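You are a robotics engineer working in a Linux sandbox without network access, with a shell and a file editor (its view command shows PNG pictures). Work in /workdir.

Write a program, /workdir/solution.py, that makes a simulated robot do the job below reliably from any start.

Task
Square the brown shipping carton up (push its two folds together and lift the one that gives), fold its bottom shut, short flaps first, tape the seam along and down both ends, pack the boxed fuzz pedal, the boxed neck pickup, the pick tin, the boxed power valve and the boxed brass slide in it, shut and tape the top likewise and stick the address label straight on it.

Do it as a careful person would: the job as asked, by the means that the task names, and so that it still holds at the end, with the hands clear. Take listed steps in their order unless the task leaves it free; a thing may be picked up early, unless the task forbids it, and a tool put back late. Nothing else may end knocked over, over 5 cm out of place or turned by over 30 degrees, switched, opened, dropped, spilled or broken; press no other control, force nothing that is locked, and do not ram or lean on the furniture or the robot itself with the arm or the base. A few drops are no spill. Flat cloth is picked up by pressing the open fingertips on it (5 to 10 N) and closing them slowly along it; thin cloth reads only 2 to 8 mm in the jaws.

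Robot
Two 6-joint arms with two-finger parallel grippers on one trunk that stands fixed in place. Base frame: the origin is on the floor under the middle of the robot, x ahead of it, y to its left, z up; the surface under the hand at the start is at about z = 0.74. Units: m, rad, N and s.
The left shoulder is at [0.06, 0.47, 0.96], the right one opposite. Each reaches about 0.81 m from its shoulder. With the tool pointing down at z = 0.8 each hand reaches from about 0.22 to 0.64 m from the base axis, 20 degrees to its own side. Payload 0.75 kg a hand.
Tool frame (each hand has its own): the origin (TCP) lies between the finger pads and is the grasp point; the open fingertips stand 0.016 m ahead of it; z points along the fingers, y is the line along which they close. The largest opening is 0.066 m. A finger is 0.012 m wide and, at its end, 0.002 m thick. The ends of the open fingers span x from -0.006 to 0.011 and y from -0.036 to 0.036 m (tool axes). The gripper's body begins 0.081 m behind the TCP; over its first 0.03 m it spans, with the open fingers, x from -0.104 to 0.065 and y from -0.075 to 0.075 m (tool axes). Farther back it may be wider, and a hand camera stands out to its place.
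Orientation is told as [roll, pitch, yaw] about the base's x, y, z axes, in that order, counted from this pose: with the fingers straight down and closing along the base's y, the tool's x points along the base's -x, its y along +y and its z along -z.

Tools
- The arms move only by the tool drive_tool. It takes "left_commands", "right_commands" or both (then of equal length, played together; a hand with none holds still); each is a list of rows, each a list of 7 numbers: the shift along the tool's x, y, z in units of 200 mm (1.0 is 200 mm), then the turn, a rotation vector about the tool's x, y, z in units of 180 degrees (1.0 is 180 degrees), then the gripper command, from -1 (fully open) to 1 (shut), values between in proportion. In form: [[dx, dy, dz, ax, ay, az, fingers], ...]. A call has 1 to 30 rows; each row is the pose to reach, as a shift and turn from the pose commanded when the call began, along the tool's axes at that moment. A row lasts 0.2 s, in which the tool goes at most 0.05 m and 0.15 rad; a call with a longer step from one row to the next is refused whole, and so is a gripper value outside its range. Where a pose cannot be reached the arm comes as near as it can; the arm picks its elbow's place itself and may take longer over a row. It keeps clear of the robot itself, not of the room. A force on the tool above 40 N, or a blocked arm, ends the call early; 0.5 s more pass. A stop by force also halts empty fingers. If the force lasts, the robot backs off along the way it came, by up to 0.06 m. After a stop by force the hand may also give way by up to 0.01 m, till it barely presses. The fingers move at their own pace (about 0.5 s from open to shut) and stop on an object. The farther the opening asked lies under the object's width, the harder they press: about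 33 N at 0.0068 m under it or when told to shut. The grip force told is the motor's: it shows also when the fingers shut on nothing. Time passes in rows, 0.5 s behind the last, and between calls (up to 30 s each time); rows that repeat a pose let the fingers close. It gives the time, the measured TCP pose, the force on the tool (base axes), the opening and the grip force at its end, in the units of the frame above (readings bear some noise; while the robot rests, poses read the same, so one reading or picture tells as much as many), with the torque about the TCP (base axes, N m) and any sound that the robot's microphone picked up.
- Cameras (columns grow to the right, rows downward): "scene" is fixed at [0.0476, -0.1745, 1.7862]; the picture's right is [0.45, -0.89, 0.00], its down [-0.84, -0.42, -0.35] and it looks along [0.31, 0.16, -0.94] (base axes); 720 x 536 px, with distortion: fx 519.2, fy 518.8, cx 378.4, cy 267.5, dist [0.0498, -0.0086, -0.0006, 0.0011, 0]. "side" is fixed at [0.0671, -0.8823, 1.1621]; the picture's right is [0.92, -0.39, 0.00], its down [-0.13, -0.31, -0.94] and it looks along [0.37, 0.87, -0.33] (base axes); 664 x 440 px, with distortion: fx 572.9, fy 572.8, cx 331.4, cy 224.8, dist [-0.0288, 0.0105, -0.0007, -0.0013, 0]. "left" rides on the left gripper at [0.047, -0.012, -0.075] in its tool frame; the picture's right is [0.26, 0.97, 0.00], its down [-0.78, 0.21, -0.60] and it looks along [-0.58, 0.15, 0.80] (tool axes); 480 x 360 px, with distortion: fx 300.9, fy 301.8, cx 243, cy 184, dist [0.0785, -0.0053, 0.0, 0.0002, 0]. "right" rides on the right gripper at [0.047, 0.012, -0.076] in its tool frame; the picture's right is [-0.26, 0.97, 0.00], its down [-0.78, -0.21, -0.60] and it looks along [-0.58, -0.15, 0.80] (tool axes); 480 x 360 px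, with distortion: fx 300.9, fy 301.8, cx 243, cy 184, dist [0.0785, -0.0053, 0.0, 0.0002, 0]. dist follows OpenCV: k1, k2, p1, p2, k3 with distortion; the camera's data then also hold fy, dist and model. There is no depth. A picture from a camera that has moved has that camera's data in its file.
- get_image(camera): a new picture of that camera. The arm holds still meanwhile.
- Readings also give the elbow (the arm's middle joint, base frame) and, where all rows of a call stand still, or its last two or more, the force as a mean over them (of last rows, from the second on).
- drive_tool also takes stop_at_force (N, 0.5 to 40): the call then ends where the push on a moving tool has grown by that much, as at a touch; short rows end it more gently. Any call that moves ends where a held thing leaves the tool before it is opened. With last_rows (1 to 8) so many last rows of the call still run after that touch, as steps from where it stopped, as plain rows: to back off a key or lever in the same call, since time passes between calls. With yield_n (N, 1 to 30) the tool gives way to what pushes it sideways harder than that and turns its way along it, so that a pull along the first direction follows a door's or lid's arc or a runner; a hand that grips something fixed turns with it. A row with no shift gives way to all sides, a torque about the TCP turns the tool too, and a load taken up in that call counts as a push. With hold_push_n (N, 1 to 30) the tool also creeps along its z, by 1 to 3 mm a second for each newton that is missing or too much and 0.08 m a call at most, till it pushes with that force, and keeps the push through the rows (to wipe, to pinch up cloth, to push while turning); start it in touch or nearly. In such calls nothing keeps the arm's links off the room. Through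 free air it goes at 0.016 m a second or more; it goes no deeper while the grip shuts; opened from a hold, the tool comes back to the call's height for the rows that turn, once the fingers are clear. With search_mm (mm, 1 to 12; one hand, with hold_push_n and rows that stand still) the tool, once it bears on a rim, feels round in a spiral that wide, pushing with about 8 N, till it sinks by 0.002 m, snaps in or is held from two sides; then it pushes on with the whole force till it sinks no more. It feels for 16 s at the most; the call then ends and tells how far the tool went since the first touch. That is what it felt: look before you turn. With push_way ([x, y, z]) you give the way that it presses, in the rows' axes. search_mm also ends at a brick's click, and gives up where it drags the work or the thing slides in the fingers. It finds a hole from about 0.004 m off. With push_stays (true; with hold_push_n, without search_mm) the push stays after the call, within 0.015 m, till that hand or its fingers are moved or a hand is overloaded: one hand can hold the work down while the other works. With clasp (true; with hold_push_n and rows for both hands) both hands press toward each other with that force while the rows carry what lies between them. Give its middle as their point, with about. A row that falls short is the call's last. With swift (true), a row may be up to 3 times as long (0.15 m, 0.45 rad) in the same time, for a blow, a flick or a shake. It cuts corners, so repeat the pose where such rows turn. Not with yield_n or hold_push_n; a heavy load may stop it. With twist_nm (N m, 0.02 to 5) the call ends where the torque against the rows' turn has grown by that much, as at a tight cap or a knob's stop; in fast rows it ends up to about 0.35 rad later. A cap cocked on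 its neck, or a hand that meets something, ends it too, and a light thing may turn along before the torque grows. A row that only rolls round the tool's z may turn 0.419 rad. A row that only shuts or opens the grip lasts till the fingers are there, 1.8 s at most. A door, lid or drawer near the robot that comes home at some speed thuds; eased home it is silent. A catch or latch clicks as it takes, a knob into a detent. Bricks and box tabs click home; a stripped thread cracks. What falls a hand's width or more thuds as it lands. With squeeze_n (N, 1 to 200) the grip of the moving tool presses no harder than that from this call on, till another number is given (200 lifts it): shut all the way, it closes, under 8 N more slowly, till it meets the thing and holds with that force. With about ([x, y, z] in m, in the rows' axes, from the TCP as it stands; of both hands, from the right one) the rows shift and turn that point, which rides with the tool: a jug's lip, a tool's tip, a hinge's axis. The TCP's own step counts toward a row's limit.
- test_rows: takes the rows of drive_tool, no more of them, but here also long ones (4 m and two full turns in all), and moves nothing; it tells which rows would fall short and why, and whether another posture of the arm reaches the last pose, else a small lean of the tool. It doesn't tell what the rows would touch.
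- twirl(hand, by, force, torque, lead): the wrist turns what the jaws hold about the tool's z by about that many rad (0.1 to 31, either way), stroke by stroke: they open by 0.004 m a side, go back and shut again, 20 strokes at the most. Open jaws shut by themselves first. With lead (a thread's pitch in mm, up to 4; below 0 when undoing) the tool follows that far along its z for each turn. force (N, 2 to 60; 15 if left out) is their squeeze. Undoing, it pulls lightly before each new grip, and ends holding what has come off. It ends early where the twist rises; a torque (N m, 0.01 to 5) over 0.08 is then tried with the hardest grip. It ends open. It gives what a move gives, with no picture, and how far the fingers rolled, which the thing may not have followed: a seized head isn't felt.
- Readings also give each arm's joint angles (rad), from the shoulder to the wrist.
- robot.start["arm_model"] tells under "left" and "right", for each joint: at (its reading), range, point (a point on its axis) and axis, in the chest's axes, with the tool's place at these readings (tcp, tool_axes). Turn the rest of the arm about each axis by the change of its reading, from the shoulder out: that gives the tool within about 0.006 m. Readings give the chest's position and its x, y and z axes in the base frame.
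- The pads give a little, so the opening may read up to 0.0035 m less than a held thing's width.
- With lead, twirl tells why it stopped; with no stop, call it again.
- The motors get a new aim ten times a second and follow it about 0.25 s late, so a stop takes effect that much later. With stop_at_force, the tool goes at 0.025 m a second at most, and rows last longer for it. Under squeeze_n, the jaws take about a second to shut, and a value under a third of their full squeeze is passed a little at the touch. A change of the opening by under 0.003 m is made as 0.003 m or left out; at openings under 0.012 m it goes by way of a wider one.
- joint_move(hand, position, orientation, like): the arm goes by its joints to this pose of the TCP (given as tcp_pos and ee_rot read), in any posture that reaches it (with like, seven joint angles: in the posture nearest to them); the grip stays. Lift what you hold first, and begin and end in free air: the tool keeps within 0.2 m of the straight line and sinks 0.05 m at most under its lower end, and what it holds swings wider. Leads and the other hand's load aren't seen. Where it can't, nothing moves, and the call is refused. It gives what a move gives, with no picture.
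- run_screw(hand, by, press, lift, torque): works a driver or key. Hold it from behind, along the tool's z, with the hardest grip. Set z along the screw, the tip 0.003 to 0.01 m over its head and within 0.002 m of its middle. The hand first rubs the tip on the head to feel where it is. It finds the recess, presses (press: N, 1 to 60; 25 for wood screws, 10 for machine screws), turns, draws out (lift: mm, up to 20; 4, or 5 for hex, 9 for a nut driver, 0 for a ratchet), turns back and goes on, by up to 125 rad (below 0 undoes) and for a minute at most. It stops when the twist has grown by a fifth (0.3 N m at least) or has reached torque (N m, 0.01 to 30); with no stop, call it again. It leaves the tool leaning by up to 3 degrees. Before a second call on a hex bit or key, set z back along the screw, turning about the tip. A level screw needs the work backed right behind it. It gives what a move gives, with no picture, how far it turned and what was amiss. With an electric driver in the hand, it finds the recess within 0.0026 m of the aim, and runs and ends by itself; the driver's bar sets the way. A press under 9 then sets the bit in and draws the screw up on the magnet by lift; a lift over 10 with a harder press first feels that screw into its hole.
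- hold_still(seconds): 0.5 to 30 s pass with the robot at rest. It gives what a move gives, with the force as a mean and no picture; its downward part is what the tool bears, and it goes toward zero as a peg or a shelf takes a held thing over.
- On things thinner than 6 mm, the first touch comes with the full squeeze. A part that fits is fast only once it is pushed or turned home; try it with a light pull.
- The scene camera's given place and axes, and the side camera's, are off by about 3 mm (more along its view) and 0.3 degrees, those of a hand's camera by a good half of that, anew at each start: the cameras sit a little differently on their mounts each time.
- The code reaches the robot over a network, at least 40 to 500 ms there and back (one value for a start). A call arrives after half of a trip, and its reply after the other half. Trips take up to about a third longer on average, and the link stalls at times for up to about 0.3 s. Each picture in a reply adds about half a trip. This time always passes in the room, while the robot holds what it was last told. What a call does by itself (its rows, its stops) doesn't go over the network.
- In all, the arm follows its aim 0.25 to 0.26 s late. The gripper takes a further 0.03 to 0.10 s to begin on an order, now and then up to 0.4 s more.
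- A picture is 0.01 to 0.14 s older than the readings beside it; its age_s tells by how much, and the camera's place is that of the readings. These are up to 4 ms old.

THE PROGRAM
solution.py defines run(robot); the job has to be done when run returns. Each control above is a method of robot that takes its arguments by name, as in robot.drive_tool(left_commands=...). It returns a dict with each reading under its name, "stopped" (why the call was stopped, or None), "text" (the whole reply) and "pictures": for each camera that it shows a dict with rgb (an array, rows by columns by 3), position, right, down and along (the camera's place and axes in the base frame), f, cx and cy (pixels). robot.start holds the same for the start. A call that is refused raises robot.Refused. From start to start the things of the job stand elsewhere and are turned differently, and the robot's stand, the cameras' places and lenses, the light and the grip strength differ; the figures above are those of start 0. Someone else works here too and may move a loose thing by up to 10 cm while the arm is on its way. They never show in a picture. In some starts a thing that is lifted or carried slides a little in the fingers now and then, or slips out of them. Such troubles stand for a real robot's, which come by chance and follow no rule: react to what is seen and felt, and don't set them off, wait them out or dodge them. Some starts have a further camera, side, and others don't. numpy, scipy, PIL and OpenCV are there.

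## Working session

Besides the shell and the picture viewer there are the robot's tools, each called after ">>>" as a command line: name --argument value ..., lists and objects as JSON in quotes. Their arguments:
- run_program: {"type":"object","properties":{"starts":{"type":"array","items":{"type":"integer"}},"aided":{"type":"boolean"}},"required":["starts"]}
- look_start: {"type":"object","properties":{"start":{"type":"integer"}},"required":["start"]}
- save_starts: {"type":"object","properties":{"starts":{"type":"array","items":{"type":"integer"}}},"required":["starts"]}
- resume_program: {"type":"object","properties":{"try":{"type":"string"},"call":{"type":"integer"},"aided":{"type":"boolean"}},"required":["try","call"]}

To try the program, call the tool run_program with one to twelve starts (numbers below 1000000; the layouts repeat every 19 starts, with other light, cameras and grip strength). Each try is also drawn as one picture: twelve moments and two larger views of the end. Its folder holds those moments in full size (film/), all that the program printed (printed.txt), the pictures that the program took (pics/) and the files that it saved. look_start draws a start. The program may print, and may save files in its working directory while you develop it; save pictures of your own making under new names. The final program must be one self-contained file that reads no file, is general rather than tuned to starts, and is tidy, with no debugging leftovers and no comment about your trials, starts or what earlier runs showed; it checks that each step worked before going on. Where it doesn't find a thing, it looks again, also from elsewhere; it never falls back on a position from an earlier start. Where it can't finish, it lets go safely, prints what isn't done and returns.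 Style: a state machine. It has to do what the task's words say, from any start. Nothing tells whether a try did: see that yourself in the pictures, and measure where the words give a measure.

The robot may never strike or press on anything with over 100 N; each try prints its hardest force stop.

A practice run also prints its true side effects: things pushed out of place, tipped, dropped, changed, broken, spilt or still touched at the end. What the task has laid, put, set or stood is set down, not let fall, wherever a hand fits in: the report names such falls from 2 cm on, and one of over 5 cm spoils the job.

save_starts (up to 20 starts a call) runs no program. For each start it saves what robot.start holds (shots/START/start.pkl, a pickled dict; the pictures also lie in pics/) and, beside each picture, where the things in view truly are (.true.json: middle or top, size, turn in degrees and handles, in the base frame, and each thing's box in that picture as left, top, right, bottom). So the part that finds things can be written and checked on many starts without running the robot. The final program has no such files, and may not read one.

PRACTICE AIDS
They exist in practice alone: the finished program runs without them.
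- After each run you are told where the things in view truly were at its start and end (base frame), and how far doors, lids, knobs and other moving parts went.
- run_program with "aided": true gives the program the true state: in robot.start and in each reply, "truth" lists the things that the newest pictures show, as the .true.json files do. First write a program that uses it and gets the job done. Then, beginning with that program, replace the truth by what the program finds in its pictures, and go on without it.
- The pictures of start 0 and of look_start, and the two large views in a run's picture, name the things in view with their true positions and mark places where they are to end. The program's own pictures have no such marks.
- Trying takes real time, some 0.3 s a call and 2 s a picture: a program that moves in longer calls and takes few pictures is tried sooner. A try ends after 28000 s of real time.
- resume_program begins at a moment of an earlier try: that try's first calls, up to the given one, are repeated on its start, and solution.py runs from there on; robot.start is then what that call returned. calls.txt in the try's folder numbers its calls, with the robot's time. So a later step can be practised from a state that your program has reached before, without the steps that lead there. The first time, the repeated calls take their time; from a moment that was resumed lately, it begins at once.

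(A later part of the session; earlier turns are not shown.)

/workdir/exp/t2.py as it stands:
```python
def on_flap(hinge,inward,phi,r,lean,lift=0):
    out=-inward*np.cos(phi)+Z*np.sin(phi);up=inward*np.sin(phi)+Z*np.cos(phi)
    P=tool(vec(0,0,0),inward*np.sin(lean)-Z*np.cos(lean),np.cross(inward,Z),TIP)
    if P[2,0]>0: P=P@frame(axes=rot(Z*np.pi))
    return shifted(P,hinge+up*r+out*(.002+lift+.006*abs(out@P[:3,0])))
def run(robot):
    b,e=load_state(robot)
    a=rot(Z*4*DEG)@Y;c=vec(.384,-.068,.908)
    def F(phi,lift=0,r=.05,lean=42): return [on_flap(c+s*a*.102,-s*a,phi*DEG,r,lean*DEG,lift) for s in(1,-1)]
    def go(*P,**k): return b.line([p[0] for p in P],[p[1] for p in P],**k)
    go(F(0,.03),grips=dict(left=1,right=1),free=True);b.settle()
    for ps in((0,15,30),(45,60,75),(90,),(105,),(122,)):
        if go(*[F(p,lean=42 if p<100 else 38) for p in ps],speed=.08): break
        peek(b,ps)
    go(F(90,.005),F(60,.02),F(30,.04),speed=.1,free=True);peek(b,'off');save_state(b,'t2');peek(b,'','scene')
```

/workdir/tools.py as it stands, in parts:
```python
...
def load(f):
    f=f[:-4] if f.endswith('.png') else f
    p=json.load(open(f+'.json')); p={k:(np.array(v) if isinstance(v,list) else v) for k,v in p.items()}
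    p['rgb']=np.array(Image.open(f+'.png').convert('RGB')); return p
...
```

```bash
cd /workdir && for f in u1 u2 u4 o1; do echo "#### $f"; cat exp/$f.py; done; cat shots/11/pics/000_scene.true.json | python3 -c "
import json,sys
d=json.load(sys.stdin)
d=d['things'] if isinstance(d,dict) else d
for o in d: print({k:v for k,v in o.items() if k not in('box',)})"
```

```text
#### u1
def leaning(toward,lean,closing):
    return tool(vec(0,0,0),-Z*np.cos(lean)-toward*np.sin(lean),closing,TIP)
def touching(P,point,normal,g=0):
    half=vec(.006,.002+g/2,0)
    return shifted(P,point-apply(P,Z*TIP)+normal*(np.abs(normal@P[:3,:3])@half))
def on_flap(P,hinge,out,phi,r,lift=0):
    n=out*np.cos(phi)+Z*np.sin(phi)
    return touching(P,hinge+r*(Z*np.cos(phi)-out*np.sin(phi))+n*(.002+lift),n)
def both(b,*P,**k): return b.line([p[0] for p in P],[p[1] for p in P],**k)
def true_stand(b,rim):
    T=truth(b.robot.get_image(camera='scene'));T.update(truth(b.robot.get_image(camera='side')))
    c=T['c'];yaw=c['yaw']*DEG;w=[o['now'] for k,o in T.items() if k in('c left wall','c right wall')];rack=(w[0]-90)*DEG if w else 0
    n=rot(Z*yaw)@vec(-np.sin(-rack),np.cos(rack),0)*1;p=np.array(c['centre'])+.072*rot(Z*yaw)@vec(-np.sin(rack),np.cos(rack),0)
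    return flat_frame(p[0],p[1],rim,yaw+np.pi/2-rack/2*0)
ROLLER=vec(.1415,-.049,0)
HOLD=tool(vec(-.034,-.018,-.024),vec(np.sin(5*DEG),0,-np.cos(5*DEG)),-Y,TIP)
def gun_pose(roller,h,th):
    H=rot(Z*h)@X;D=np.cross(Z,H);x=-Z*np.sin(th)-D*np.cos(th)
    R=np.column_stack([x,np.cross(-H,x),-H]);return frame(roller-R@ROLLER,R)
def gun(b,cams=('side',)):
    for c in cams:
        b.look(c);g=truth(b.seen).get('red tape gun')
        if g and c==cams[0]:
            E=b.right.pose@inv(HOLD);print('    gun',g['centre'],g['yaw'],g['tilt'],g['foot_top_z'],g['handles'][0],'| hand',E[:3,3],round(np.arccos(E[2,2])/DEG),apply(E,(-.093,-.0175,0)),'tq',b.reply['right_ft_torque'],b.right.opening)
        for k,o in truth(b.seen).items():
            if 'tape' in k and k!='red tape gun': print('    ',o)
def corner(S,s,back=0,z=-.022,g=.04,lean=45):
    n=s*unit(S[:3,0]+S[:3,1]);c=apply(S,(s*.074,s*.104,z))
    P=leaning(unit(n+s*Y),lean*DEG,np.cross(Z,n)*s)
    return shifted(P,c-n*(g/2-back-.005)-apply(P,Z*TIP))
def news(b,cams=('side',)):
    for c in cams:
        b.look(c)
        for k,o in truth(b.seen).items():
            if 'tape' in k and k!='red tape gun': print('    ',o)
def roller(b): return apply(b.right.pose@inv(HOLD),ROLLER)
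def seam(S,u,z,th): return gun_pose(apply(S,(0,u,z)),yaw_of(S),th*DEG)@HOLD
def run(robot):
    b,S=load_state(robot);g=grip_for
    S=true_stand(b,.912);f,a=S[:3,0],S[:3,1]
    G=flat_frame(.457,-.294,.769,3*DEG);P=G@HOLD
    b.swing(right=[shifted(b.right.aim,Z*.05-Y*.1),shifted(P,Z*.2),shifted(P,Z*.08)],grips=dict(right=g(.04)));b.settle(sides=['right'])
    b.line(right=P,speed=.08,free=True);b.settle(sides=['right'])
    b.fingers(right=0,rows=5,squeeze=200);brief(b,'gripped')
    b.right.carry(4.0,apply(inv(HOLD),(.02,0,0)),apply(inv(HOLD),ROLLER))
    b.line(right=shifted(P,Z*.3),speed=.12,holding=True);gun(b)
    def rep(t,cams=('side',)):
        peek(b,t);print('     roller',apply(inv(S),roller(b)),'aim',apply(inv(S)@b.right.aim@inv(HOLD),ROLLER));gun(b,cams)
    b.swing(right=b.right.posture(shifted(seam(S,-.14,.06,88),-f*.1),-1));rep('swung')
    b.line(right=[seam(S,-.14,.0,88),seam(S,-.135,-.045,88)],holding=True);rep('before',('side','right'));save_state(b,'u1a',S)
    e=.1035+.012
    def go(*pts,push,**k): b.line(right=[seam(S,*p) for p in pts],pushes=dict(right=push),holding=True,speed=.05,**k)
    go((-e,-.045,88),push=a*5,rows=5);rep('wall')
    go((-e,-.004,88),push=a*5);rep('up')
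    go((-.112,.009,84),(-.1035,.0135,80),push=-Z*6);rep('corner')
    go((-.02,.0135,70),push=-Z*6);rep('top',('side','scene','right'));save_state(b,'u1b',S)
    b.line(right=seam(S,-.02,.05,70),holding=True,speed=.05);rep('lifted',('side','scene','right','left'))
#### u2
def leaning(toward,lean,closing):
    return tool(vec(0,0,0),-Z*np.cos(lean)-toward*np.sin(lean),closing,TIP)
def touching(P,point,normal,g=0):
    half=vec(.006,.002+g/2,0)
    return shifted(P,point-apply(P,Z*TIP)+normal*(np.abs(normal@P[:3,:3])@half))
def on_flap(P,hinge,out,phi,r,lift=0):
    n=out*np.cos(phi)+Z*np.sin(phi)
    return touching(P,hinge+r*(Z*np.cos(phi)-out*np.sin(phi))+n*(.002+lift),n)
def both(b,*P,**k): return b.line([p[0] for p in P],[p[1] for p in P],**k)
def true_stand(b,rim):
    T=truth(b.robot.get_image(camera='scene'));T.update(truth(b.robot.get_image(camera='side')))
    c=T['c'];yaw=c['yaw']*DEG;w=[o['now'] for k,o in T.items() if k in('c left wall','c right wall')];rack=(w[0]-90)*DEG if w else 0
    n=rot(Z*yaw)@vec(-np.sin(-rack),np.cos(rack),0)*1;p=np.array(c['centre'])+.072*rot(Z*yaw)@vec(-np.sin(rack),np.cos(rack),0)
    return flat_frame(p[0],p[1],rim,yaw+np.pi/2-rack/2*0)
ROLLER=vec(.1415,-.049,0)
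HOLD=tool(vec(-.034,-.018,-.024),vec(np.sin(5*DEG),0,-np.cos(5*DEG)),-Y,TIP)
def gun_pose(roller,h,th):
    H=rot(Z*h)@X;D=np.cross(Z,H);x=-Z*np.sin(th)-D*np.cos(th)
    R=np.column_stack([x,np.cross(-H,x),-H]);return frame(roller-R@ROLLER,R)
def gun(b,cams=('side',)):
    for c in cams:
        b.look(c);g=truth(b.seen).get('red tape gun')
        if g and c==cams[0]:
            E=b.right.pose@inv(HOLD);print('    gun',g['centre'],g['yaw'],g['tilt'],g['foot_top_z'],g['handles'][0],'| hand',E[:3,3],round(np.arccos(E[2,2])/DEG),apply(E,(-.093,-.0175,0)),'tq',b.reply['right_ft_torque'],b.right.opening)
        for k,o in truth(b.seen).items():
            if 'tape' in k and k!='red tape gun': print('    ',o)
def corner(S,s,back=0,z=-.022,g=.04,lean=45):
    n=s*unit(S[:3,0]+S[:3,1]);c=apply(S,(s*.074,s*.104,z))
    P=leaning(unit(n+s*Y),lean*DEG,np.cross(Z,n)*s)
    return shifted(P,c-n*(g/2-back-.005)-apply(P,Z*TIP))
def news(b,cams=('side',)):
    for c in cams:
        b.look(c)
        for k,o in truth(b.seen).items():
            if 'tape' in k and k!='red tape gun': print('    ',o)
def roller(b): return apply(b.right.pose@inv(HOLD),ROLLER)
def seam(S,u,z,th): return gun_pose(apply(S,(0,u,z)),yaw_of(S),th*DEG)@HOLD
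def run(robot):
    b,S=load_state(robot);g=grip_for;f,a=S[:3,0],S[:3,1]
    def rep(t,cams=()):
        peek(b,t);print('     roller',apply(inv(S),roller(b)),'aim',apply(inv(S)@b.right.aim@inv(HOLD),ROLLER),b.right.opening)
        for c in cams: b.look(c)
    def go(*pts,push,**k): b.line(right=[seam(S,*p) for p in pts],pushes=dict(right=push),holding=True,speed=.05,**k)
    go((0,.0135,75),push=-Z*4+a*2);rep('half')
    b.line(left=shifted(b.left.aim,Z*.03+a*.02),speed=.06);rep('Lup',('left',))
    def P(z): return touching(leaning(f,38*DEG,a),apply(S,(.057,.02,z)),Z)
    b.swing(left=[shifted(b.left.aim,Z*.04+a*.04+f*.1),shifted(P(.04),f*.03)]);b.line(left=P(.015),free=True);b.settle(sides=['left'])
    b.line(left=P(0),speed=.05,pushes=dict(left=-Z*10));rep('Lside',('left','scene'))
    go((.1035,.0135,45),push=-Z*4+a*3);rep('end');save_state(b,'u2a',S)
    go((.112,.009,35),(.1155,0,30),push=-Z*3-a*2);rep('corner')
    go((.1155,-.05,25),push=-Z*4-a*3);rep('down',('left',));save_state(b,'u2b',S)
    for th in(40,55,70):
        go((.1155+max(0,th-47)*.0004,-.05,th),push=-Z*2-a*3);rep('tilt%d'%th)
    go((.15,-.055,70),push=Z*0);rep('away',('left','scene'))
#### u4
def leaning(toward,lean,closing):
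    return tool(vec(0,0,0),-Z*np.cos(lean)-toward*np.sin(lean),closing,TIP)
def touching(P,point,normal,g=0):
    half=vec(.006,.002+g/2,0)
    return shifted(P,point-apply(P,Z*TIP)+normal*(np.abs(normal@P[:3,:3])@half))
def on_flap(P,hinge,out,phi,r,lift=0):
    n=out*np.cos(phi)+Z*np.sin(phi)
    return touching(P,hinge+r*(Z*np.cos(phi)-out*np.sin(phi))+n*(.002+lift),n)
def both(b,*P,**k): return b.line([p[0] for p in P],[p[1] for p in P],**k)
def true_stand(b,rim):
    T=truth(b.robot.get_image(camera='scene'));T.update(truth(b.robot.get_image(camera='side')))
    c=T['c'];yaw=c['yaw']*DEG;w=[o['now'] for k,o in T.items() if k in('c left wall','c right wall')];rack=(w[0]-90)*DEG if w else 0
    n=rot(Z*yaw)@vec(-np.sin(-rack),np.cos(rack),0)*1;p=np.array(c['centre'])+.072*rot(Z*yaw)@vec(-np.sin(rack),np.cos(rack),0)
    return flat_frame(p[0],p[1],rim,yaw+np.pi/2-rack/2*0)
ROLLER=vec(.1415,-.049,0)
HOLD=tool(vec(-.034,-.018,-.024),vec(np.sin(5*DEG),0,-np.cos(5*DEG)),-Y,TIP)
def gun_pose(roller,h,th):
    H=rot(Z*h)@X;D=np.cross(Z,H);x=-Z*np.sin(th)-D*np.cos(th)
    R=np.column_stack([x,np.cross(-H,x),-H]);return frame(roller-R@ROLLER,R)
def gun(b,cams=('side',)):
    for c in cams:
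        b.look(c);g=truth(b.seen).get('red tape gun')
        if g and c==cams[0]:
            E=b.right.pose@inv(HOLD);print('    gun',g['centre'],g['yaw'],g['tilt'],g['foot_top_z'],g['handles'][0],'| hand',E[:3,3],round(np.arccos(E[2,2])/DEG),apply(E,(-.093,-.0175,0)),'tq',b.reply['right_ft_torque'],b.right.opening)
        for k,o in truth(b.seen).items():
            if 'tape' in k and k!='red tape gun': print('    ',o)
def corner(S,s,back=0,z=-.022,g=.04,lean=45):
    n=s*unit(S[:3,0]+S[:3,1]);c=apply(S,(s*.074,s*.104,z))
    P=leaning(unit(n+s*Y),lean*DEG,np.cross(Z,n)*s)
    return shifted(P,c-n*(g/2-back-.005)-apply(P,Z*TIP))
def news(b,cams=('side',)):
    for c in cams:
        b.look(c)
        for k,o in truth(b.seen).items():
            if 'tape' in k and k!='red tape gun': print('    ',o)
def roller(b): return apply(b.right.pose@inv(HOLD),ROLLER)
def seam(S,u,z,th): return gun_pose(apply(S,(0,u,z)),yaw_of(S),th*DEG)@HOLD
def gaze(arm,target,along,dist,up=Z):
    al=unit(along);r=unit(np.cross(al,up));C=frame(target-al*dist,np.column_stack([r,np.cross(al,r),al]));return C@inv(arm.camera)
def run(robot):
    b,S=load_state(robot);g=grip_for;f,a=S[:3,0],S[:3,1]
    def rep(t,cams=()):
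        print(t,'roller',apply(inv(S),roller(b)),'F',S[:3,:3].T@b.right.force,b.right.opening)
        for c in cams: b.look(c)
    def go(*pts,push,**k): b.line(right=[seam(S,*p) for p in pts],pushes=dict(right=push),holding=True,speed=.05,**k)
    go((.125,.002,30),push=Z*0);rep('free')
    for F in(2,4,6,8):
        go((.1155,-.008,30),push=-a*F,rows=2);rep('F%d'%F)
    for z in(-.02,-.03,-.04,-.05,-.06,-.07):
        go((.1155,z,28),push=-a*8-Z*2);rep('z%.2f'%z)
    go((.14,-.06,30),push=Z*0);rep('off')
    for u,z in((.15,-.03),(.15,0),(.15,.03),(.15,.06),(.15,.09)):
        go((u,z,45),push=Z*0);rep('off')
    b.look('side');b.look('left')
#### o1
def leaning(toward,lean,closing):
    return tool(vec(0,0,0),-Z*np.cos(lean)-toward*np.sin(lean),closing,TIP)
def touching(P,point,normal,g=0):
    half=vec(.006,.002+g/2,0)
    return shifted(P,point-apply(P,Z*TIP)+normal*(np.abs(normal@P[:3,:3])@half))
def on_flap(P,hinge,out,phi,r,lift=0):
    n=out*np.cos(phi)+Z*np.sin(phi)
    return touching(P,hinge+r*(Z*np.cos(phi)-out*np.sin(phi))+n*(.002+lift),n)
def both(b,*P,**k): return b.line([p[0] for p in P],[p[1] for p in P],**k)
def true_stand(b,rim):
    T=truth(b.robot.get_image(camera='scene'));T.update(truth(b.robot.get_image(camera='side')))
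    c=T['c'];yaw=c['yaw']*DEG;w=[o['now'] for k,o in T.items() if k in('c left wall','c right wall')];rack=(w[0]-90)*DEG if w else 0
    n=rot(Z*yaw)@vec(-np.sin(-rack),np.cos(rack),0)*1;p=np.array(c['centre'])+.072*rot(Z*yaw)@vec(-np.sin(rack),np.cos(rack),0)
    return flat_frame(p[0],p[1],rim,yaw+np.pi/2-rack/2*0)
ROLLER=vec(.1415,-.049,0)
HOLD=tool(vec(-.034,-.018,-.024),vec(np.sin(5*DEG),0,-np.cos(5*DEG)),-Y,TIP)
def gun_pose(roller,h,th):
    H=rot(Z*h)@X;D=np.cross(Z,H);x=-Z*np.sin(th)-D*np.cos(th)
    R=np.column_stack([x,np.cross(-H,x),-H]);return frame(roller-R@ROLLER,R)
def gun(b,cams=('side',)):
    for c in cams:
        b.look(c);g=truth(b.seen).get('red tape gun')
        if g and c==cams[0]:
            E=b.right.pose@inv(HOLD);print('    gun',g['centre'],g['yaw'],g['tilt'],g['foot_top_z'],g['handles'][0],'| hand',E[:3,3],round(np.arccos(E[2,2])/DEG),apply(E,(-.093,-.0175,0)),'tq',b.reply['right_ft_torque'],b.right.opening)
        for k,o in truth(b.seen).items():
            if 'tape' in k and k!='red tape gun': print('    ',o)
def corner(S,s,back=0,z=-.022,g=.04,lean=45):
    n=s*unit(S[:3,0]+S[:3,1]);c=apply(S,(s*.074,s*.104,z))
    P=leaning(unit(n+s*Y),lean*DEG,np.cross(Z,n)*s)
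    return shifted(P,c-n*(g/2-back-.005)-apply(P,Z*TIP))
def news(b,cams=('side',)):
    for c in cams:
        b.look(c)
        for k,o in truth(b.seen).items():
            if 'tape' in k and k!='red tape gun': print('    ',o)
def roller(b): return apply(b.right.pose@inv(HOLD),ROLLER)
def seam(S,u,z,th): return gun_pose(apply(S,(0,u,z)),yaw_of(S),th*DEG)@HOLD
def gaze(arm,target,along,dist,up=Z):
    al=unit(along);r=unit(np.cross(al,up));C=frame(target-al*dist,np.column_stack([r,np.cross(al,r),al]));return C@inv(arm.camera)
def run(robot):
    b,e=load_state(robot)
    S=true_stand(b,.912);f,a=S[:3,0],S[:3,1]
    def F(phi,side,lift=0,r=.058):
        # side=+1 from outside, -1 from inside; phi inward positive
        out=[]
        for s in(1,-1):
            o=-s*f;n=side*(o*np.cos(phi*DEG)+Z*np.sin(phi*DEG))
            p=apply(S,(-s*.072,0,0))+r*(Z*np.cos(phi*DEG)-o*np.sin(phi*DEG))+n*(.002+lift)
            out.append(touching(leaning(s*a,33*DEG,-s*f),p,n))
        return out
    b.line(shifted(b.left.aim,Z*.15+a*.05),shifted(b.right.aim,Z*.15-a*.05),free=True)
    b.swing(*[shifted(p,Z*.06) for p in F(0,-1,.02)],grips=dict(left=1,right=1))
    both(b,F(0,-1,.02),free=True);b.settle()
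    last=0
    for top in(20,40,60,90):
        n=lambda s:dict(left=(-f*np.cos(top*DEG)-Z*np.sin(top*DEG))*3,right=(f*np.cos(top*DEG)-Z*np.sin(top*DEG))*3)
        both(b,*[F(-p,-1) for p in np.linspace(last,top,4)],speed=.08,pushes=n(0));peek(b,'out%d'%top)
        both(b,F(-top*.5,-1),F(0,-1,.012),speed=.1,free=True);peek(b,'rest');last=top*.3
    save_state(b,'o1')
{'name': 'brown shipping carton', 'centre': [0.384, 0.023, 0.742], 'size': [0.2, 0.101, 0.004], 'yaw': -85.0, 'tilt': 0, 'foot_top_z': [0.74, 0.743]}
{'name': 'boxed fuzz pedal', 'centre': [0.515, 0.307, 0.768], 'size': [0.105, 0.054, 0.048], 'yaw': -88.0, 'tilt': 0, 'foot_top_z': [0.744, 0.792]}
{'name': 'brown shipping carton inside', 'top': [0.339, 0.019, 0.813], 'size': [0.188, 0.128], 'yaw': -85.0}
{'name': 'boxed neck pickup', 'centre': [0.432, 0.312, 0.759], 'size': [0.092, 0.044, 0.03], 'yaw': -93.0, 'tilt': 0, 'foot_top_z': [0.744, 0.774]}
{'name': 'pick tin', 'centre': [0.35, 0.322, 0.754], 'size': [0.062, 0.046, 0.02], 'yaw': -85.0, 'tilt': 0, 'foot_top_z': [0.744, 0.764]}
{'name': 'boxed power valve', 'centre': [0.495, 0.209, 0.762], 'size': [0.088, 0.036, 0.036], 'yaw': 1.0, 'tilt': 0, 'foot_top_z': [0.744, 0.78]}
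{'name': 'boxed brass slide', 'centre': [0.365, 0.22, 0.759], 'size': [0.07, 0.03, 0.03], 'yaw': -4.0, 'tilt': 0, 'foot_top_z': [0.744, 0.774]}
{'name': 'address label', 'centre': [0.362, -0.45, 0.815], 'size': [0.06, 0.09, 0.0], 'yaw': -90.0, 'tilt': 0, 'foot_top_z': [0.814, 0.816]}
{'name': 'brown shipping carton back bottom flap', 'centre': [0.309, -0.124, 0.751], 'handles': [[0.285, -0.158, 0.751]], 'moves': 'turns', 'axis': [0.08, -1.0, 0.0], 'pivot': [0.345, -0.121, 0.751], 'now': 0.0, 'shut_open': [90.0, 0.0]}
{'name': 'order tray', 'centre': [0.43, 0.272, 0.746], 'size': [0.22, 0.27, 0.012], 'yaw': -90.0, 'tilt': 0, 'foot_top_z': [0.74, 0.752]}
{'name': 'brown shipping carton right bottom flap', 'centre': [0.316, -0.153, 0.744], 'handles': [[0.287, -0.134, 0.743]], 'moves': 'turns', 'axis': [-0.08, 1.0, -0.03], 'pivot': [0.351, -0.15, 0.744], 'now': -0.0, 'shut_open': [90.0, 0.0]}
{'name': 'brown shipping carton front bottom flap', 'centre': [0.298, 0.016, 0.742], 'handles': [[0.268, 0.046, 0.742]], 'moves': 'turns', 'axis': [-0.08, 1.0, 0.0], 'pivot': [0.333, 0.019, 0.742], 'now': 0.0, 'shut_open': [90.0, 0.0]}
{'name': 'brown shipping carton back wall', 'centre': [0.395, -0.117, 0.751], 'moves': 'turns', 'axis': [-1.0, -0.08, 0.0], 'pivot': [0.404, -0.216, 0.749], 'now': 178.0, 'shut_open': [90.0, 0.0]}
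{'name': 'brown shipping carton left bottom flap', 'centre': [0.299, 0.046, 0.748], 'handles': [[0.274, 0.021, 0.749]], 'moves': 'turns', 'axis': [0.08, -1.0, 0.03], 'pivot': [0.334, 0.049, 0.748], 'now': 0.0, 'shut_open': [90.0, 0.0]}
{'name': 'brown shipping carton left wall', 'centre': [0.381, 0.053, 0.748], 'moves': 'turns', 'axis': [-1.0, -0.08, 0.0], 'pivot': [0.387, -0.017, 0.749], 'now': 2.0, 'shut_open': [90.0, 0.0]}
{'name': 'brown shipping carton left top flap', 'centre': [0.463, 0.06, 0.748], 'handles': [[0.49, 0.062, 0.748]], 'moves': 'turns', 'axis': [-0.08, 1.0, -0.03], 'pivot': [0.428, 0.057, 0.748], 'now': 0.0, 'shut_open': [90.0, 0.0]}
```

View /workdir/shots/11/pics/000_scene.png

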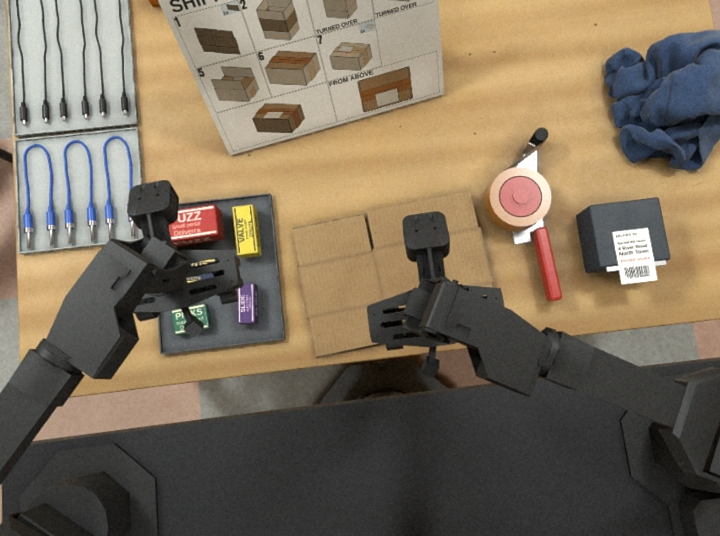

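```bash
cd /workdir && ls runs | tr '\n' ' '; ls runs/055_start11/pics | tr '\n' ' '; python3 - <<'E'
import pickle,json,numpy as np
np.set_printoptions(precision=2,suppress=True)
for s in range(19):
    st=pickle.load(open(f'shots/{s}/start.pkl','rb'));p=st['pictures']['scene']
    d=json.load(open(f'shots/{s}/pics/000_scene.true.json'));d=d['things'] if isinstance(d,dict) else d
    T={o['name']:o for o in d}
    c=T.get('brown shipping carton',{});t=T.get('order tray',{})
    sd=st['pictures'].get('side')
    print(s,p['rgb'].shape[:2],round(p['f']),np.array(p['position']),np.array(p['along']),'side',None if sd is None else np.array(sd['position']),'T',t.get('centre',[0,0])[:2],'c',c.get('centre',[0,0])[:2],c.get('yaw'))
E
```

```text
002_start0 003_start1 003_start8 004_start11 005_start11 006_start11 007_start11 008_start11 009_start11 010_start11 011_start11 011_start4 012_start11 013_start11 014_start11 015_start11 016_start11 017_start11 018_start11 019_start11 020_start11 021_start11 022_start11 023_start11 024_start11 025_start11 026_start11 027_start11 028_start11 029_start11 030_start11 031_start11 032_start11 033_start11 034_start11 035_start11 036_start11 037_start11 038_start11 039_start11 040_start11 041_start11 042_start11 043_start11 044_start11 045_start11 046_start11 047_start11 048_start11 049_start11 050_start11 051_start11 052_start11 053_start11 054_start11 055_start11 056_start11 057_start11 058_start11 059_start11 060_start11 061_start11 123_side.json 123_side.png 124_scene.json 124_scene.png 125_side.json 125_side.png 130_side.json 130_side.png 136_side.json 136_side.png 139_side.json 139_side.png 141_side.json 141_side.png 143_side.json 143_side.png 145_side.json 145_side.png 146_scene.json 146_scene.png 147_side.json 147_side.png 155_side.json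 155_side.png 157_side.json 157_side.png 159_side.json 159_side.png 162_side.json 162_side.png 163_scene.json 163_scene.png 164_side.json 164_side.png 171_side.json 171_side.png 0 (536, 720) 519 [ 0.05 -0.17  1.79] [ 0.31  0.16 -0.94] side [ 0.07 -0.88  1.16] T [0.33, 0.322] c [0.329, 0.079] -97.0
1 (536, 720) 549 [ 0.48 -0.02  1.85] [-0.12  0.07 -0.99] side [0.24 0.83 1.17] T [0.43, 0.272] c [0.375, 0.021] -65.0
2 (536, 720) 553 [ 0.53 -0.2   1.83] [-0.23  0.14 -0.96] side [0.34 0.76 1.26] T [0.38, 0.222] c [0.337, -0.022] -77.0
3 (536, 720) 743 [0.05 0.14 2.11] [ 0.28 -0.09 -0.96] side [ 0.09 -1.2   1.18] T [0, 0] c [0, 0] None
4 (536, 720) 473 [ 0.27 -0.2   1.78] [ 0.13  0.25 -0.96] side [0.06 0.73 1.24] T [0.48, 0.322] c [0.488, 0.078] -85.0
5 (536, 720) 519 [0.06 0.22 1.77] [ 0.23 -0.12 -0.97] side [0.03 0.87 1.14] T [0, 0] c [0.344, 0.115] -74.0
6 (536, 720) 652 [0.14 0.   1.8 ] [ 0.16  0.12 -0.98] side [0.03 0.84 1.23] T [0, 0] c [0.343, 0.119] -116.0
7 (536, 720) 543 [0.13 0.16 1.75] [ 0.24 -0.18 -0.96] side [0.19 0.8  1.1 ] T [0.43, 0.272] c [0.429, 0.022] -90.0
8 (536, 720) 600 [0.24 0.11 1.8 ] [ 0.18  0.04 -0.98] side [0.27 0.96 1.11] T [0.43, 0.422] c [0.403, 0.162] -70.0
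9 (536, 720) 655 [-0.04  0.08  1.79] [ 0.32 -0.07 -0.94] side [0.24 1.24 1.11] T [0.33, 0.272] c [0.328, -0.01] -79.0
10 (536, 720) 672 [ 0.31 -0.09  2.16] [ 0.04  0.12 -0.99] side [0.17 0.83 1.28] T [0.43, 0.372] c [0.418, 0.097] -91.0
11 (536, 720) 585 [ 0.25 -0.    1.8 ] [ 0.15 -0.02 -0.99] side [-0.29  0.4   1.27] T [0.43, 0.272] c [0.384, 0.023] -85.0
12 (536, 720) 629 [-0.03 -0.2   1.75] [ 0.36  0.23 -0.91] side [0.15 0.81 1.11] T [0, 0] c [0.311, 0.008] -75.0
13 (536, 720) 628 [ 0.18 -0.04  1.83] [ 0.23 -0.01 -0.97] side [0.45 0.82 1.15] T [0.43, 0.222] c [0.441, -0.011] -88.0
14 (536, 720) 607 [ 0.23 -0.01  1.84] [ 0.2   0.11 -0.97] side [0.18 0.82 1.29] T [0.43, 0.322] c [0.378, 0.071] -67.0
15 (536, 720) 625 [0.12 0.   1.8 ] [ 0.15 -0.02 -0.99] side [0.91 0.5  1.22] T [0.33, 0.272] c [0, 0] None
16 (536, 720) 596 [0.13 0.26 1.78] [ 0.16 -0.12 -0.98] side [0.5  0.86 1.23] T [0, 0] c [0.267, 0.125] -73.0
17 (536, 720) 610 [0.15 0.07 1.79] [ 0.27  0.08 -0.96] side [-0.42  1.37  1.58] T [0.43, 0.422] c [0.41, 0.18] -90.0
18 (536, 720) 611 [0.14 0.08 1.78] [ 0.28  0.06 -0.96] side [0.16 0.93 1.16] T [0.43, 0.422] c [0.41, 0.18] -90.0
```

```bash
cd /workdir && head -5 runs/061_start11/calls.txt | cut -c1-200; tail -4 runs/061_start11/calls.txt | cut -c1-200; python3 - <<'E'
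import pickle,json,glob,numpy as np
np.set_printoptions(precision=3,suppress=True)
L={}
for s in range(19):
    T={}
    for f in glob.glob(f'shots/{s}/pics/000_*.true.json'):
        d=json.load(open(f));d=d['things'] if isinstance(d,dict) else d
        T.update({o['name']:o for o in d})
    c=T.get('brown shipping carton');t=T.get('order tray');g=T.get('red tape gun');l=T.get('address label')
    t=np.array(t['centre'][:2]) if t else np.array(l['centre'][:2])+(.068,.722)
    L[s]=T
    print(s,t,'gun',None if not g else (np.array(g['centre'][:2])-t,g['yaw']),'flat',None if not c else (np.array(c['centre'][:2])+.07*np.array([np.cos(np.radians(c['yaw'])),np.sin(np.radians(c['yaw']))])-t,c['yaw']+90),[k for k in T if 'carton' not in k and 'boxed' not in k and k not in('pick tin','order tray','red tape gun','address label')])
pickle.dump(L,open('layouts.pkl','wb'))
print(L[0]['red tape gun']);print([o for k,o in L[0].items() if 'feed' in k or 'disp' in k or 'label' in k])
E
```

```text
1 2.1 s drive_tool
2 3.5 s drive_tool
3 4.7 s drive_tool
4 5.9 s drive_tool
5 7.1 s drive_tool
83 84.0 s drive_tool
84 84.0 s get_image
85 85.7 s drive_tool
86 85.7 s get_image
0 [0.33  0.322] gun (array([-0.002, -0.568]), 6.0) flat (array([-0.01 , -0.312]), -7.0) ['label feeder', 'blue tour t-shirt', 'patch plug']
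1 [0.43  0.272] gun None flat (array([-0.025, -0.314]), 25.0) []
2 [0.38  0.222] gun None flat (array([-0.027, -0.312]), 13.0) ['patch plug']
3 [0.43  0.322] gun None flat None []
4 [0.48  0.322] gun None flat (array([ 0.014, -0.314]), 5.0) []
5 [0.33  0.372] gun None flat (array([ 0.033, -0.324]), 16.0) []
6 [0.33  0.372] gun None flat (array([-0.018, -0.316]), -26.0) []
7 [0.43  0.272] gun None flat (array([-0.001, -0.32 ]), 0.0) []
8 [0.43  0.422] gun (array([ 0.   , -0.569]), 6.0) flat (array([-0.003, -0.326]), 20.0) []
9 [0.33  0.272] gun None flat (array([ 0.011, -0.351]), 11.0) ['patch plug', 'patch lead']
10 [0.43  0.372] gun (array([ 0.013, -0.579]), 0.0) flat (array([-0.013, -0.345]), -1.0) []
11 [0.43  0.272] gun None flat (array([-0.04 , -0.319]), 5.0) []
12 [0.33  0.272] gun None flat (array([-0.001, -0.332]), 15.0) []
13 [0.43  0.222] gun None flat (array([ 0.013, -0.303]), 2.0) []
14 [0.43  0.322] gun None flat (array([-0.025, -0.315]), 23.0) []
15 [0.33  0.272] gun None flat None []
16 [0.33  0.372] gun None flat (array([-0.043, -0.314]), 17.0) []
17 [0.43  0.422] gun (array([ 0.01 , -0.577]), 5.0) flat (array([-0.02 , -0.312]), 0.0) []
18 [0.43  0.422] gun (array([ 0.01 , -0.577]), 5.0) flat (array([-0.02 , -0.312]), 0.0) []
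{'name': 'red tape gun', 'centre': [0.328, -0.246, 0.769], 'size': [0.307, 0.125, 0.058], 'yaw': 6.0, 'tilt': 0, 'foot_top_z': [0.74, 0.798], 'handles': [[0.237, -0.274, 0.769]]}
[{'name': 'address label', 'centre': [0.262, -0.4, 0.815], 'size': [0.06, 0.09, 0.0], 'yaw': -90.0, 'tilt': 0, 'foot_top_z': [0.814, 0.816]}, {'name': 'label feeder', 'centre': [0.3, -0.4, 0.777], 'size': [0.12, 0.118, 0.075], 'yaw': -90.0, 'tilt': 0, 'foot_top_z': [0.74, 0.815]}]
```

```bash
cd /workdir && cat t2.py | head -40; ls runs/*/views.pkl; python3 - <<'E'
import pickle,glob,numpy as np
np.set_printoptions(precision=2,suppress=True,linewidth=150)
v,log=pickle.load(open(sorted(glob.glob('runs/*/views.pkl'))[0],'rb'))
for l in log: print(l['left'][1],l['right'][1])
E
```

```text
from lib import *
import lib,pickle,time,json,sys
np.set_printoptions(precision=2,suppress=True,linewidth=200)
class R: start=pickle.load(open('shots/11/start.pkl','rb'))
b=Body(R)
vs,log=pickle.load(open('runs/006_start11/views.pkl','rb'));V=[]
for d in vs: v=View.__new__(View);vars(v).update(d);V.append(v)
import an2
G=[o for o in json.load(open('shots/11/pics/000_scene.true.json'))['things'] if 'boxed' in o['name'] or 'tin' in o['name']]
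def aspic(v): return dict(position=v.pose[:3,3],right=v.pose[:3,0],down=v.pose[:3,1],along=v.pose[:3,2],f=v.focal[0],fy=v.focal[1],cx=v.centre[0],cy=v.centre[1],dist=v.dist,rgb=v.rgb)
def report(W):
    for a in b.arms.values():print(a.side,np.degrees(a.offset),a.mount[:3,3]*1e3,np.degrees(rotvec(a.mount[:3,:3])))
    print('scene',b.scene_fix[:3,3]*1e3,np.degrees(rotvec(b.scene_fix[:3,:3])))
if __name__=='__main__':
  for W in (V[:1]+[v for k,v in enumerate(V[1:]) if k//2%2==0],V[:1]+[v for k,v in enumerate(V[1:]) if k//2%2==1],V):
    b=Body(R);[v.place(b) for v in V]
    t=time.time();print(calibrate(b,W),time.time()-t);report(W)
  P=match_views(V);print(len(P));ps=np.array([v.pose for v in V]);a,c=ps[P[:,0].astype(int)],ps[P[:,1].astype(int)]
  pt,m,fa,fb=crossing(a[:,:3,3],np.einsum('nij,nj->ni',a[:,:3,:3],P[:,2:5]),c[:,:3,3],np.einsum('nij,nj->ni',c[:,:3,:3],P[:,5:]))
  print('median miss mm',np.median(abs(m))*1e3,[(round(1e3*np.median(abs(m[(P[:,0]==k)|(P[:,1]==k)])),1).item(),int(((P[:,0]==k)|(P[:,1]==k)).sum())) for k in range(len(V))])
  for o in G+[dict(name='label',centre=[.362,-.45,.815],size=[.06,.09,0],yaw=-90)]:
    L=apply(inv(flat_frame(*o['centre'],o['yaw']*DEG)),pt);k=(abs(L[:,0])<o['size'][0]/2-.008)&(abs(L[:,1])<o['size'][1]/2-.008)&(abs(m)<.0015)
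    print(o['name'],k.sum(),'dz mm',1e3*(np.median(L[k,2])-o['size'][2]/2))
  for v in V:
    if v.camera=='left' and v.inside(v.project([o['centre'] for o in G]),25).all():
        p=aspic(v);d,e,n=an2.fitcam(p,G);c=np.array(G[1]['centre']);print('%.2f'%e,n,'err at goods',(rot(d[3:])@(c-p['position'])+p['position']+d[:3]-c)*1e3,np.degrees(d[3:]))
  pickle.dump({s:(a.offset,a.mount) for s,a in b.arms.items()}|{'scene':b.scene_fix},open('cal11.pkl','wb'))
runs/006_start11/views.pkl
[ 0.61  0.24  1.57 -0.01  0.92 -0.25] [ 0.34 -0.69  2.46  0.05  1.23 -0.14]
[ 0.61 -0.12  1.96 -0.04  1.19 -0.64] [ 0.66 -0.14  2.11  0.02  1.02 -0.39]
[ 0.24 -0.35  2.26 -0.08  1.14 -0.74] [ 0.62 -0.11  2.06  0.21  1.11 -0.19]
[ 0.69  0.16  1.85 -0.58  0.58 -0.18] [ 0.82 -0.07  1.98 -0.08  1.16 -0.08]
[ 0.75  0.3   1.49 -0.14  0.99  0.17] [ 0.64  0.27  1.59 -0.02  0.84 -0.12]
[ 0.74  0.24  1.65 -0.05  0.8   0.28] [ 0.62  0.24  1.69  0.08  0.74 -0.11]
[ 0.79  0.23  1.62 -0.13  0.88  0.36] [ 0.72  0.32  1.59 -0.16  0.79  0.07]
[ 0.95 -0.03  1.95 -0.02  1.15  0.43] [ 0.93 -0.04  2.   -0.06  1.09  0.31]
[ 0.87 -0.09  1.98  0.17  1.11  0.55] [ 0.91 -0.34  2.26 -0.27  1.32  0.53]
[ 1.1   0.17  1.72 -0.2   1.35  0.56] [ 1.15 -0.07  2.02 -0.27  1.49  1.  ]
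[ 1.13 -0.3   2.25 -0.28  1.33  0.97] [ 1.    0.16  1.74 -0.01  1.21  0.77]
[ 0.81 -0.25  2.13  0.01  1.19  1.12] [ 0.86 -0.25  2.09  0.    1.24  1.18]
[ 0.93 -0.33  2.17 -0.02  1.04  1.65] [0.68 0.22 1.7  0.41 0.68 0.44]
[ 1.09 -0.05  1.94 -0.29  1.02  2.39] [0.64 0.21 1.73 0.55 0.67 0.37]
[ 0.36  0.27  1.58  0.19  1.4  -1.08] [-0.1   0.04  1.83  0.09  1.34 -1.53]
[-0.01  0.13  1.71  0.03  1.46 -1.36] [-0.04 -0.39  2.25  0.02  1.01 -1.54]
```

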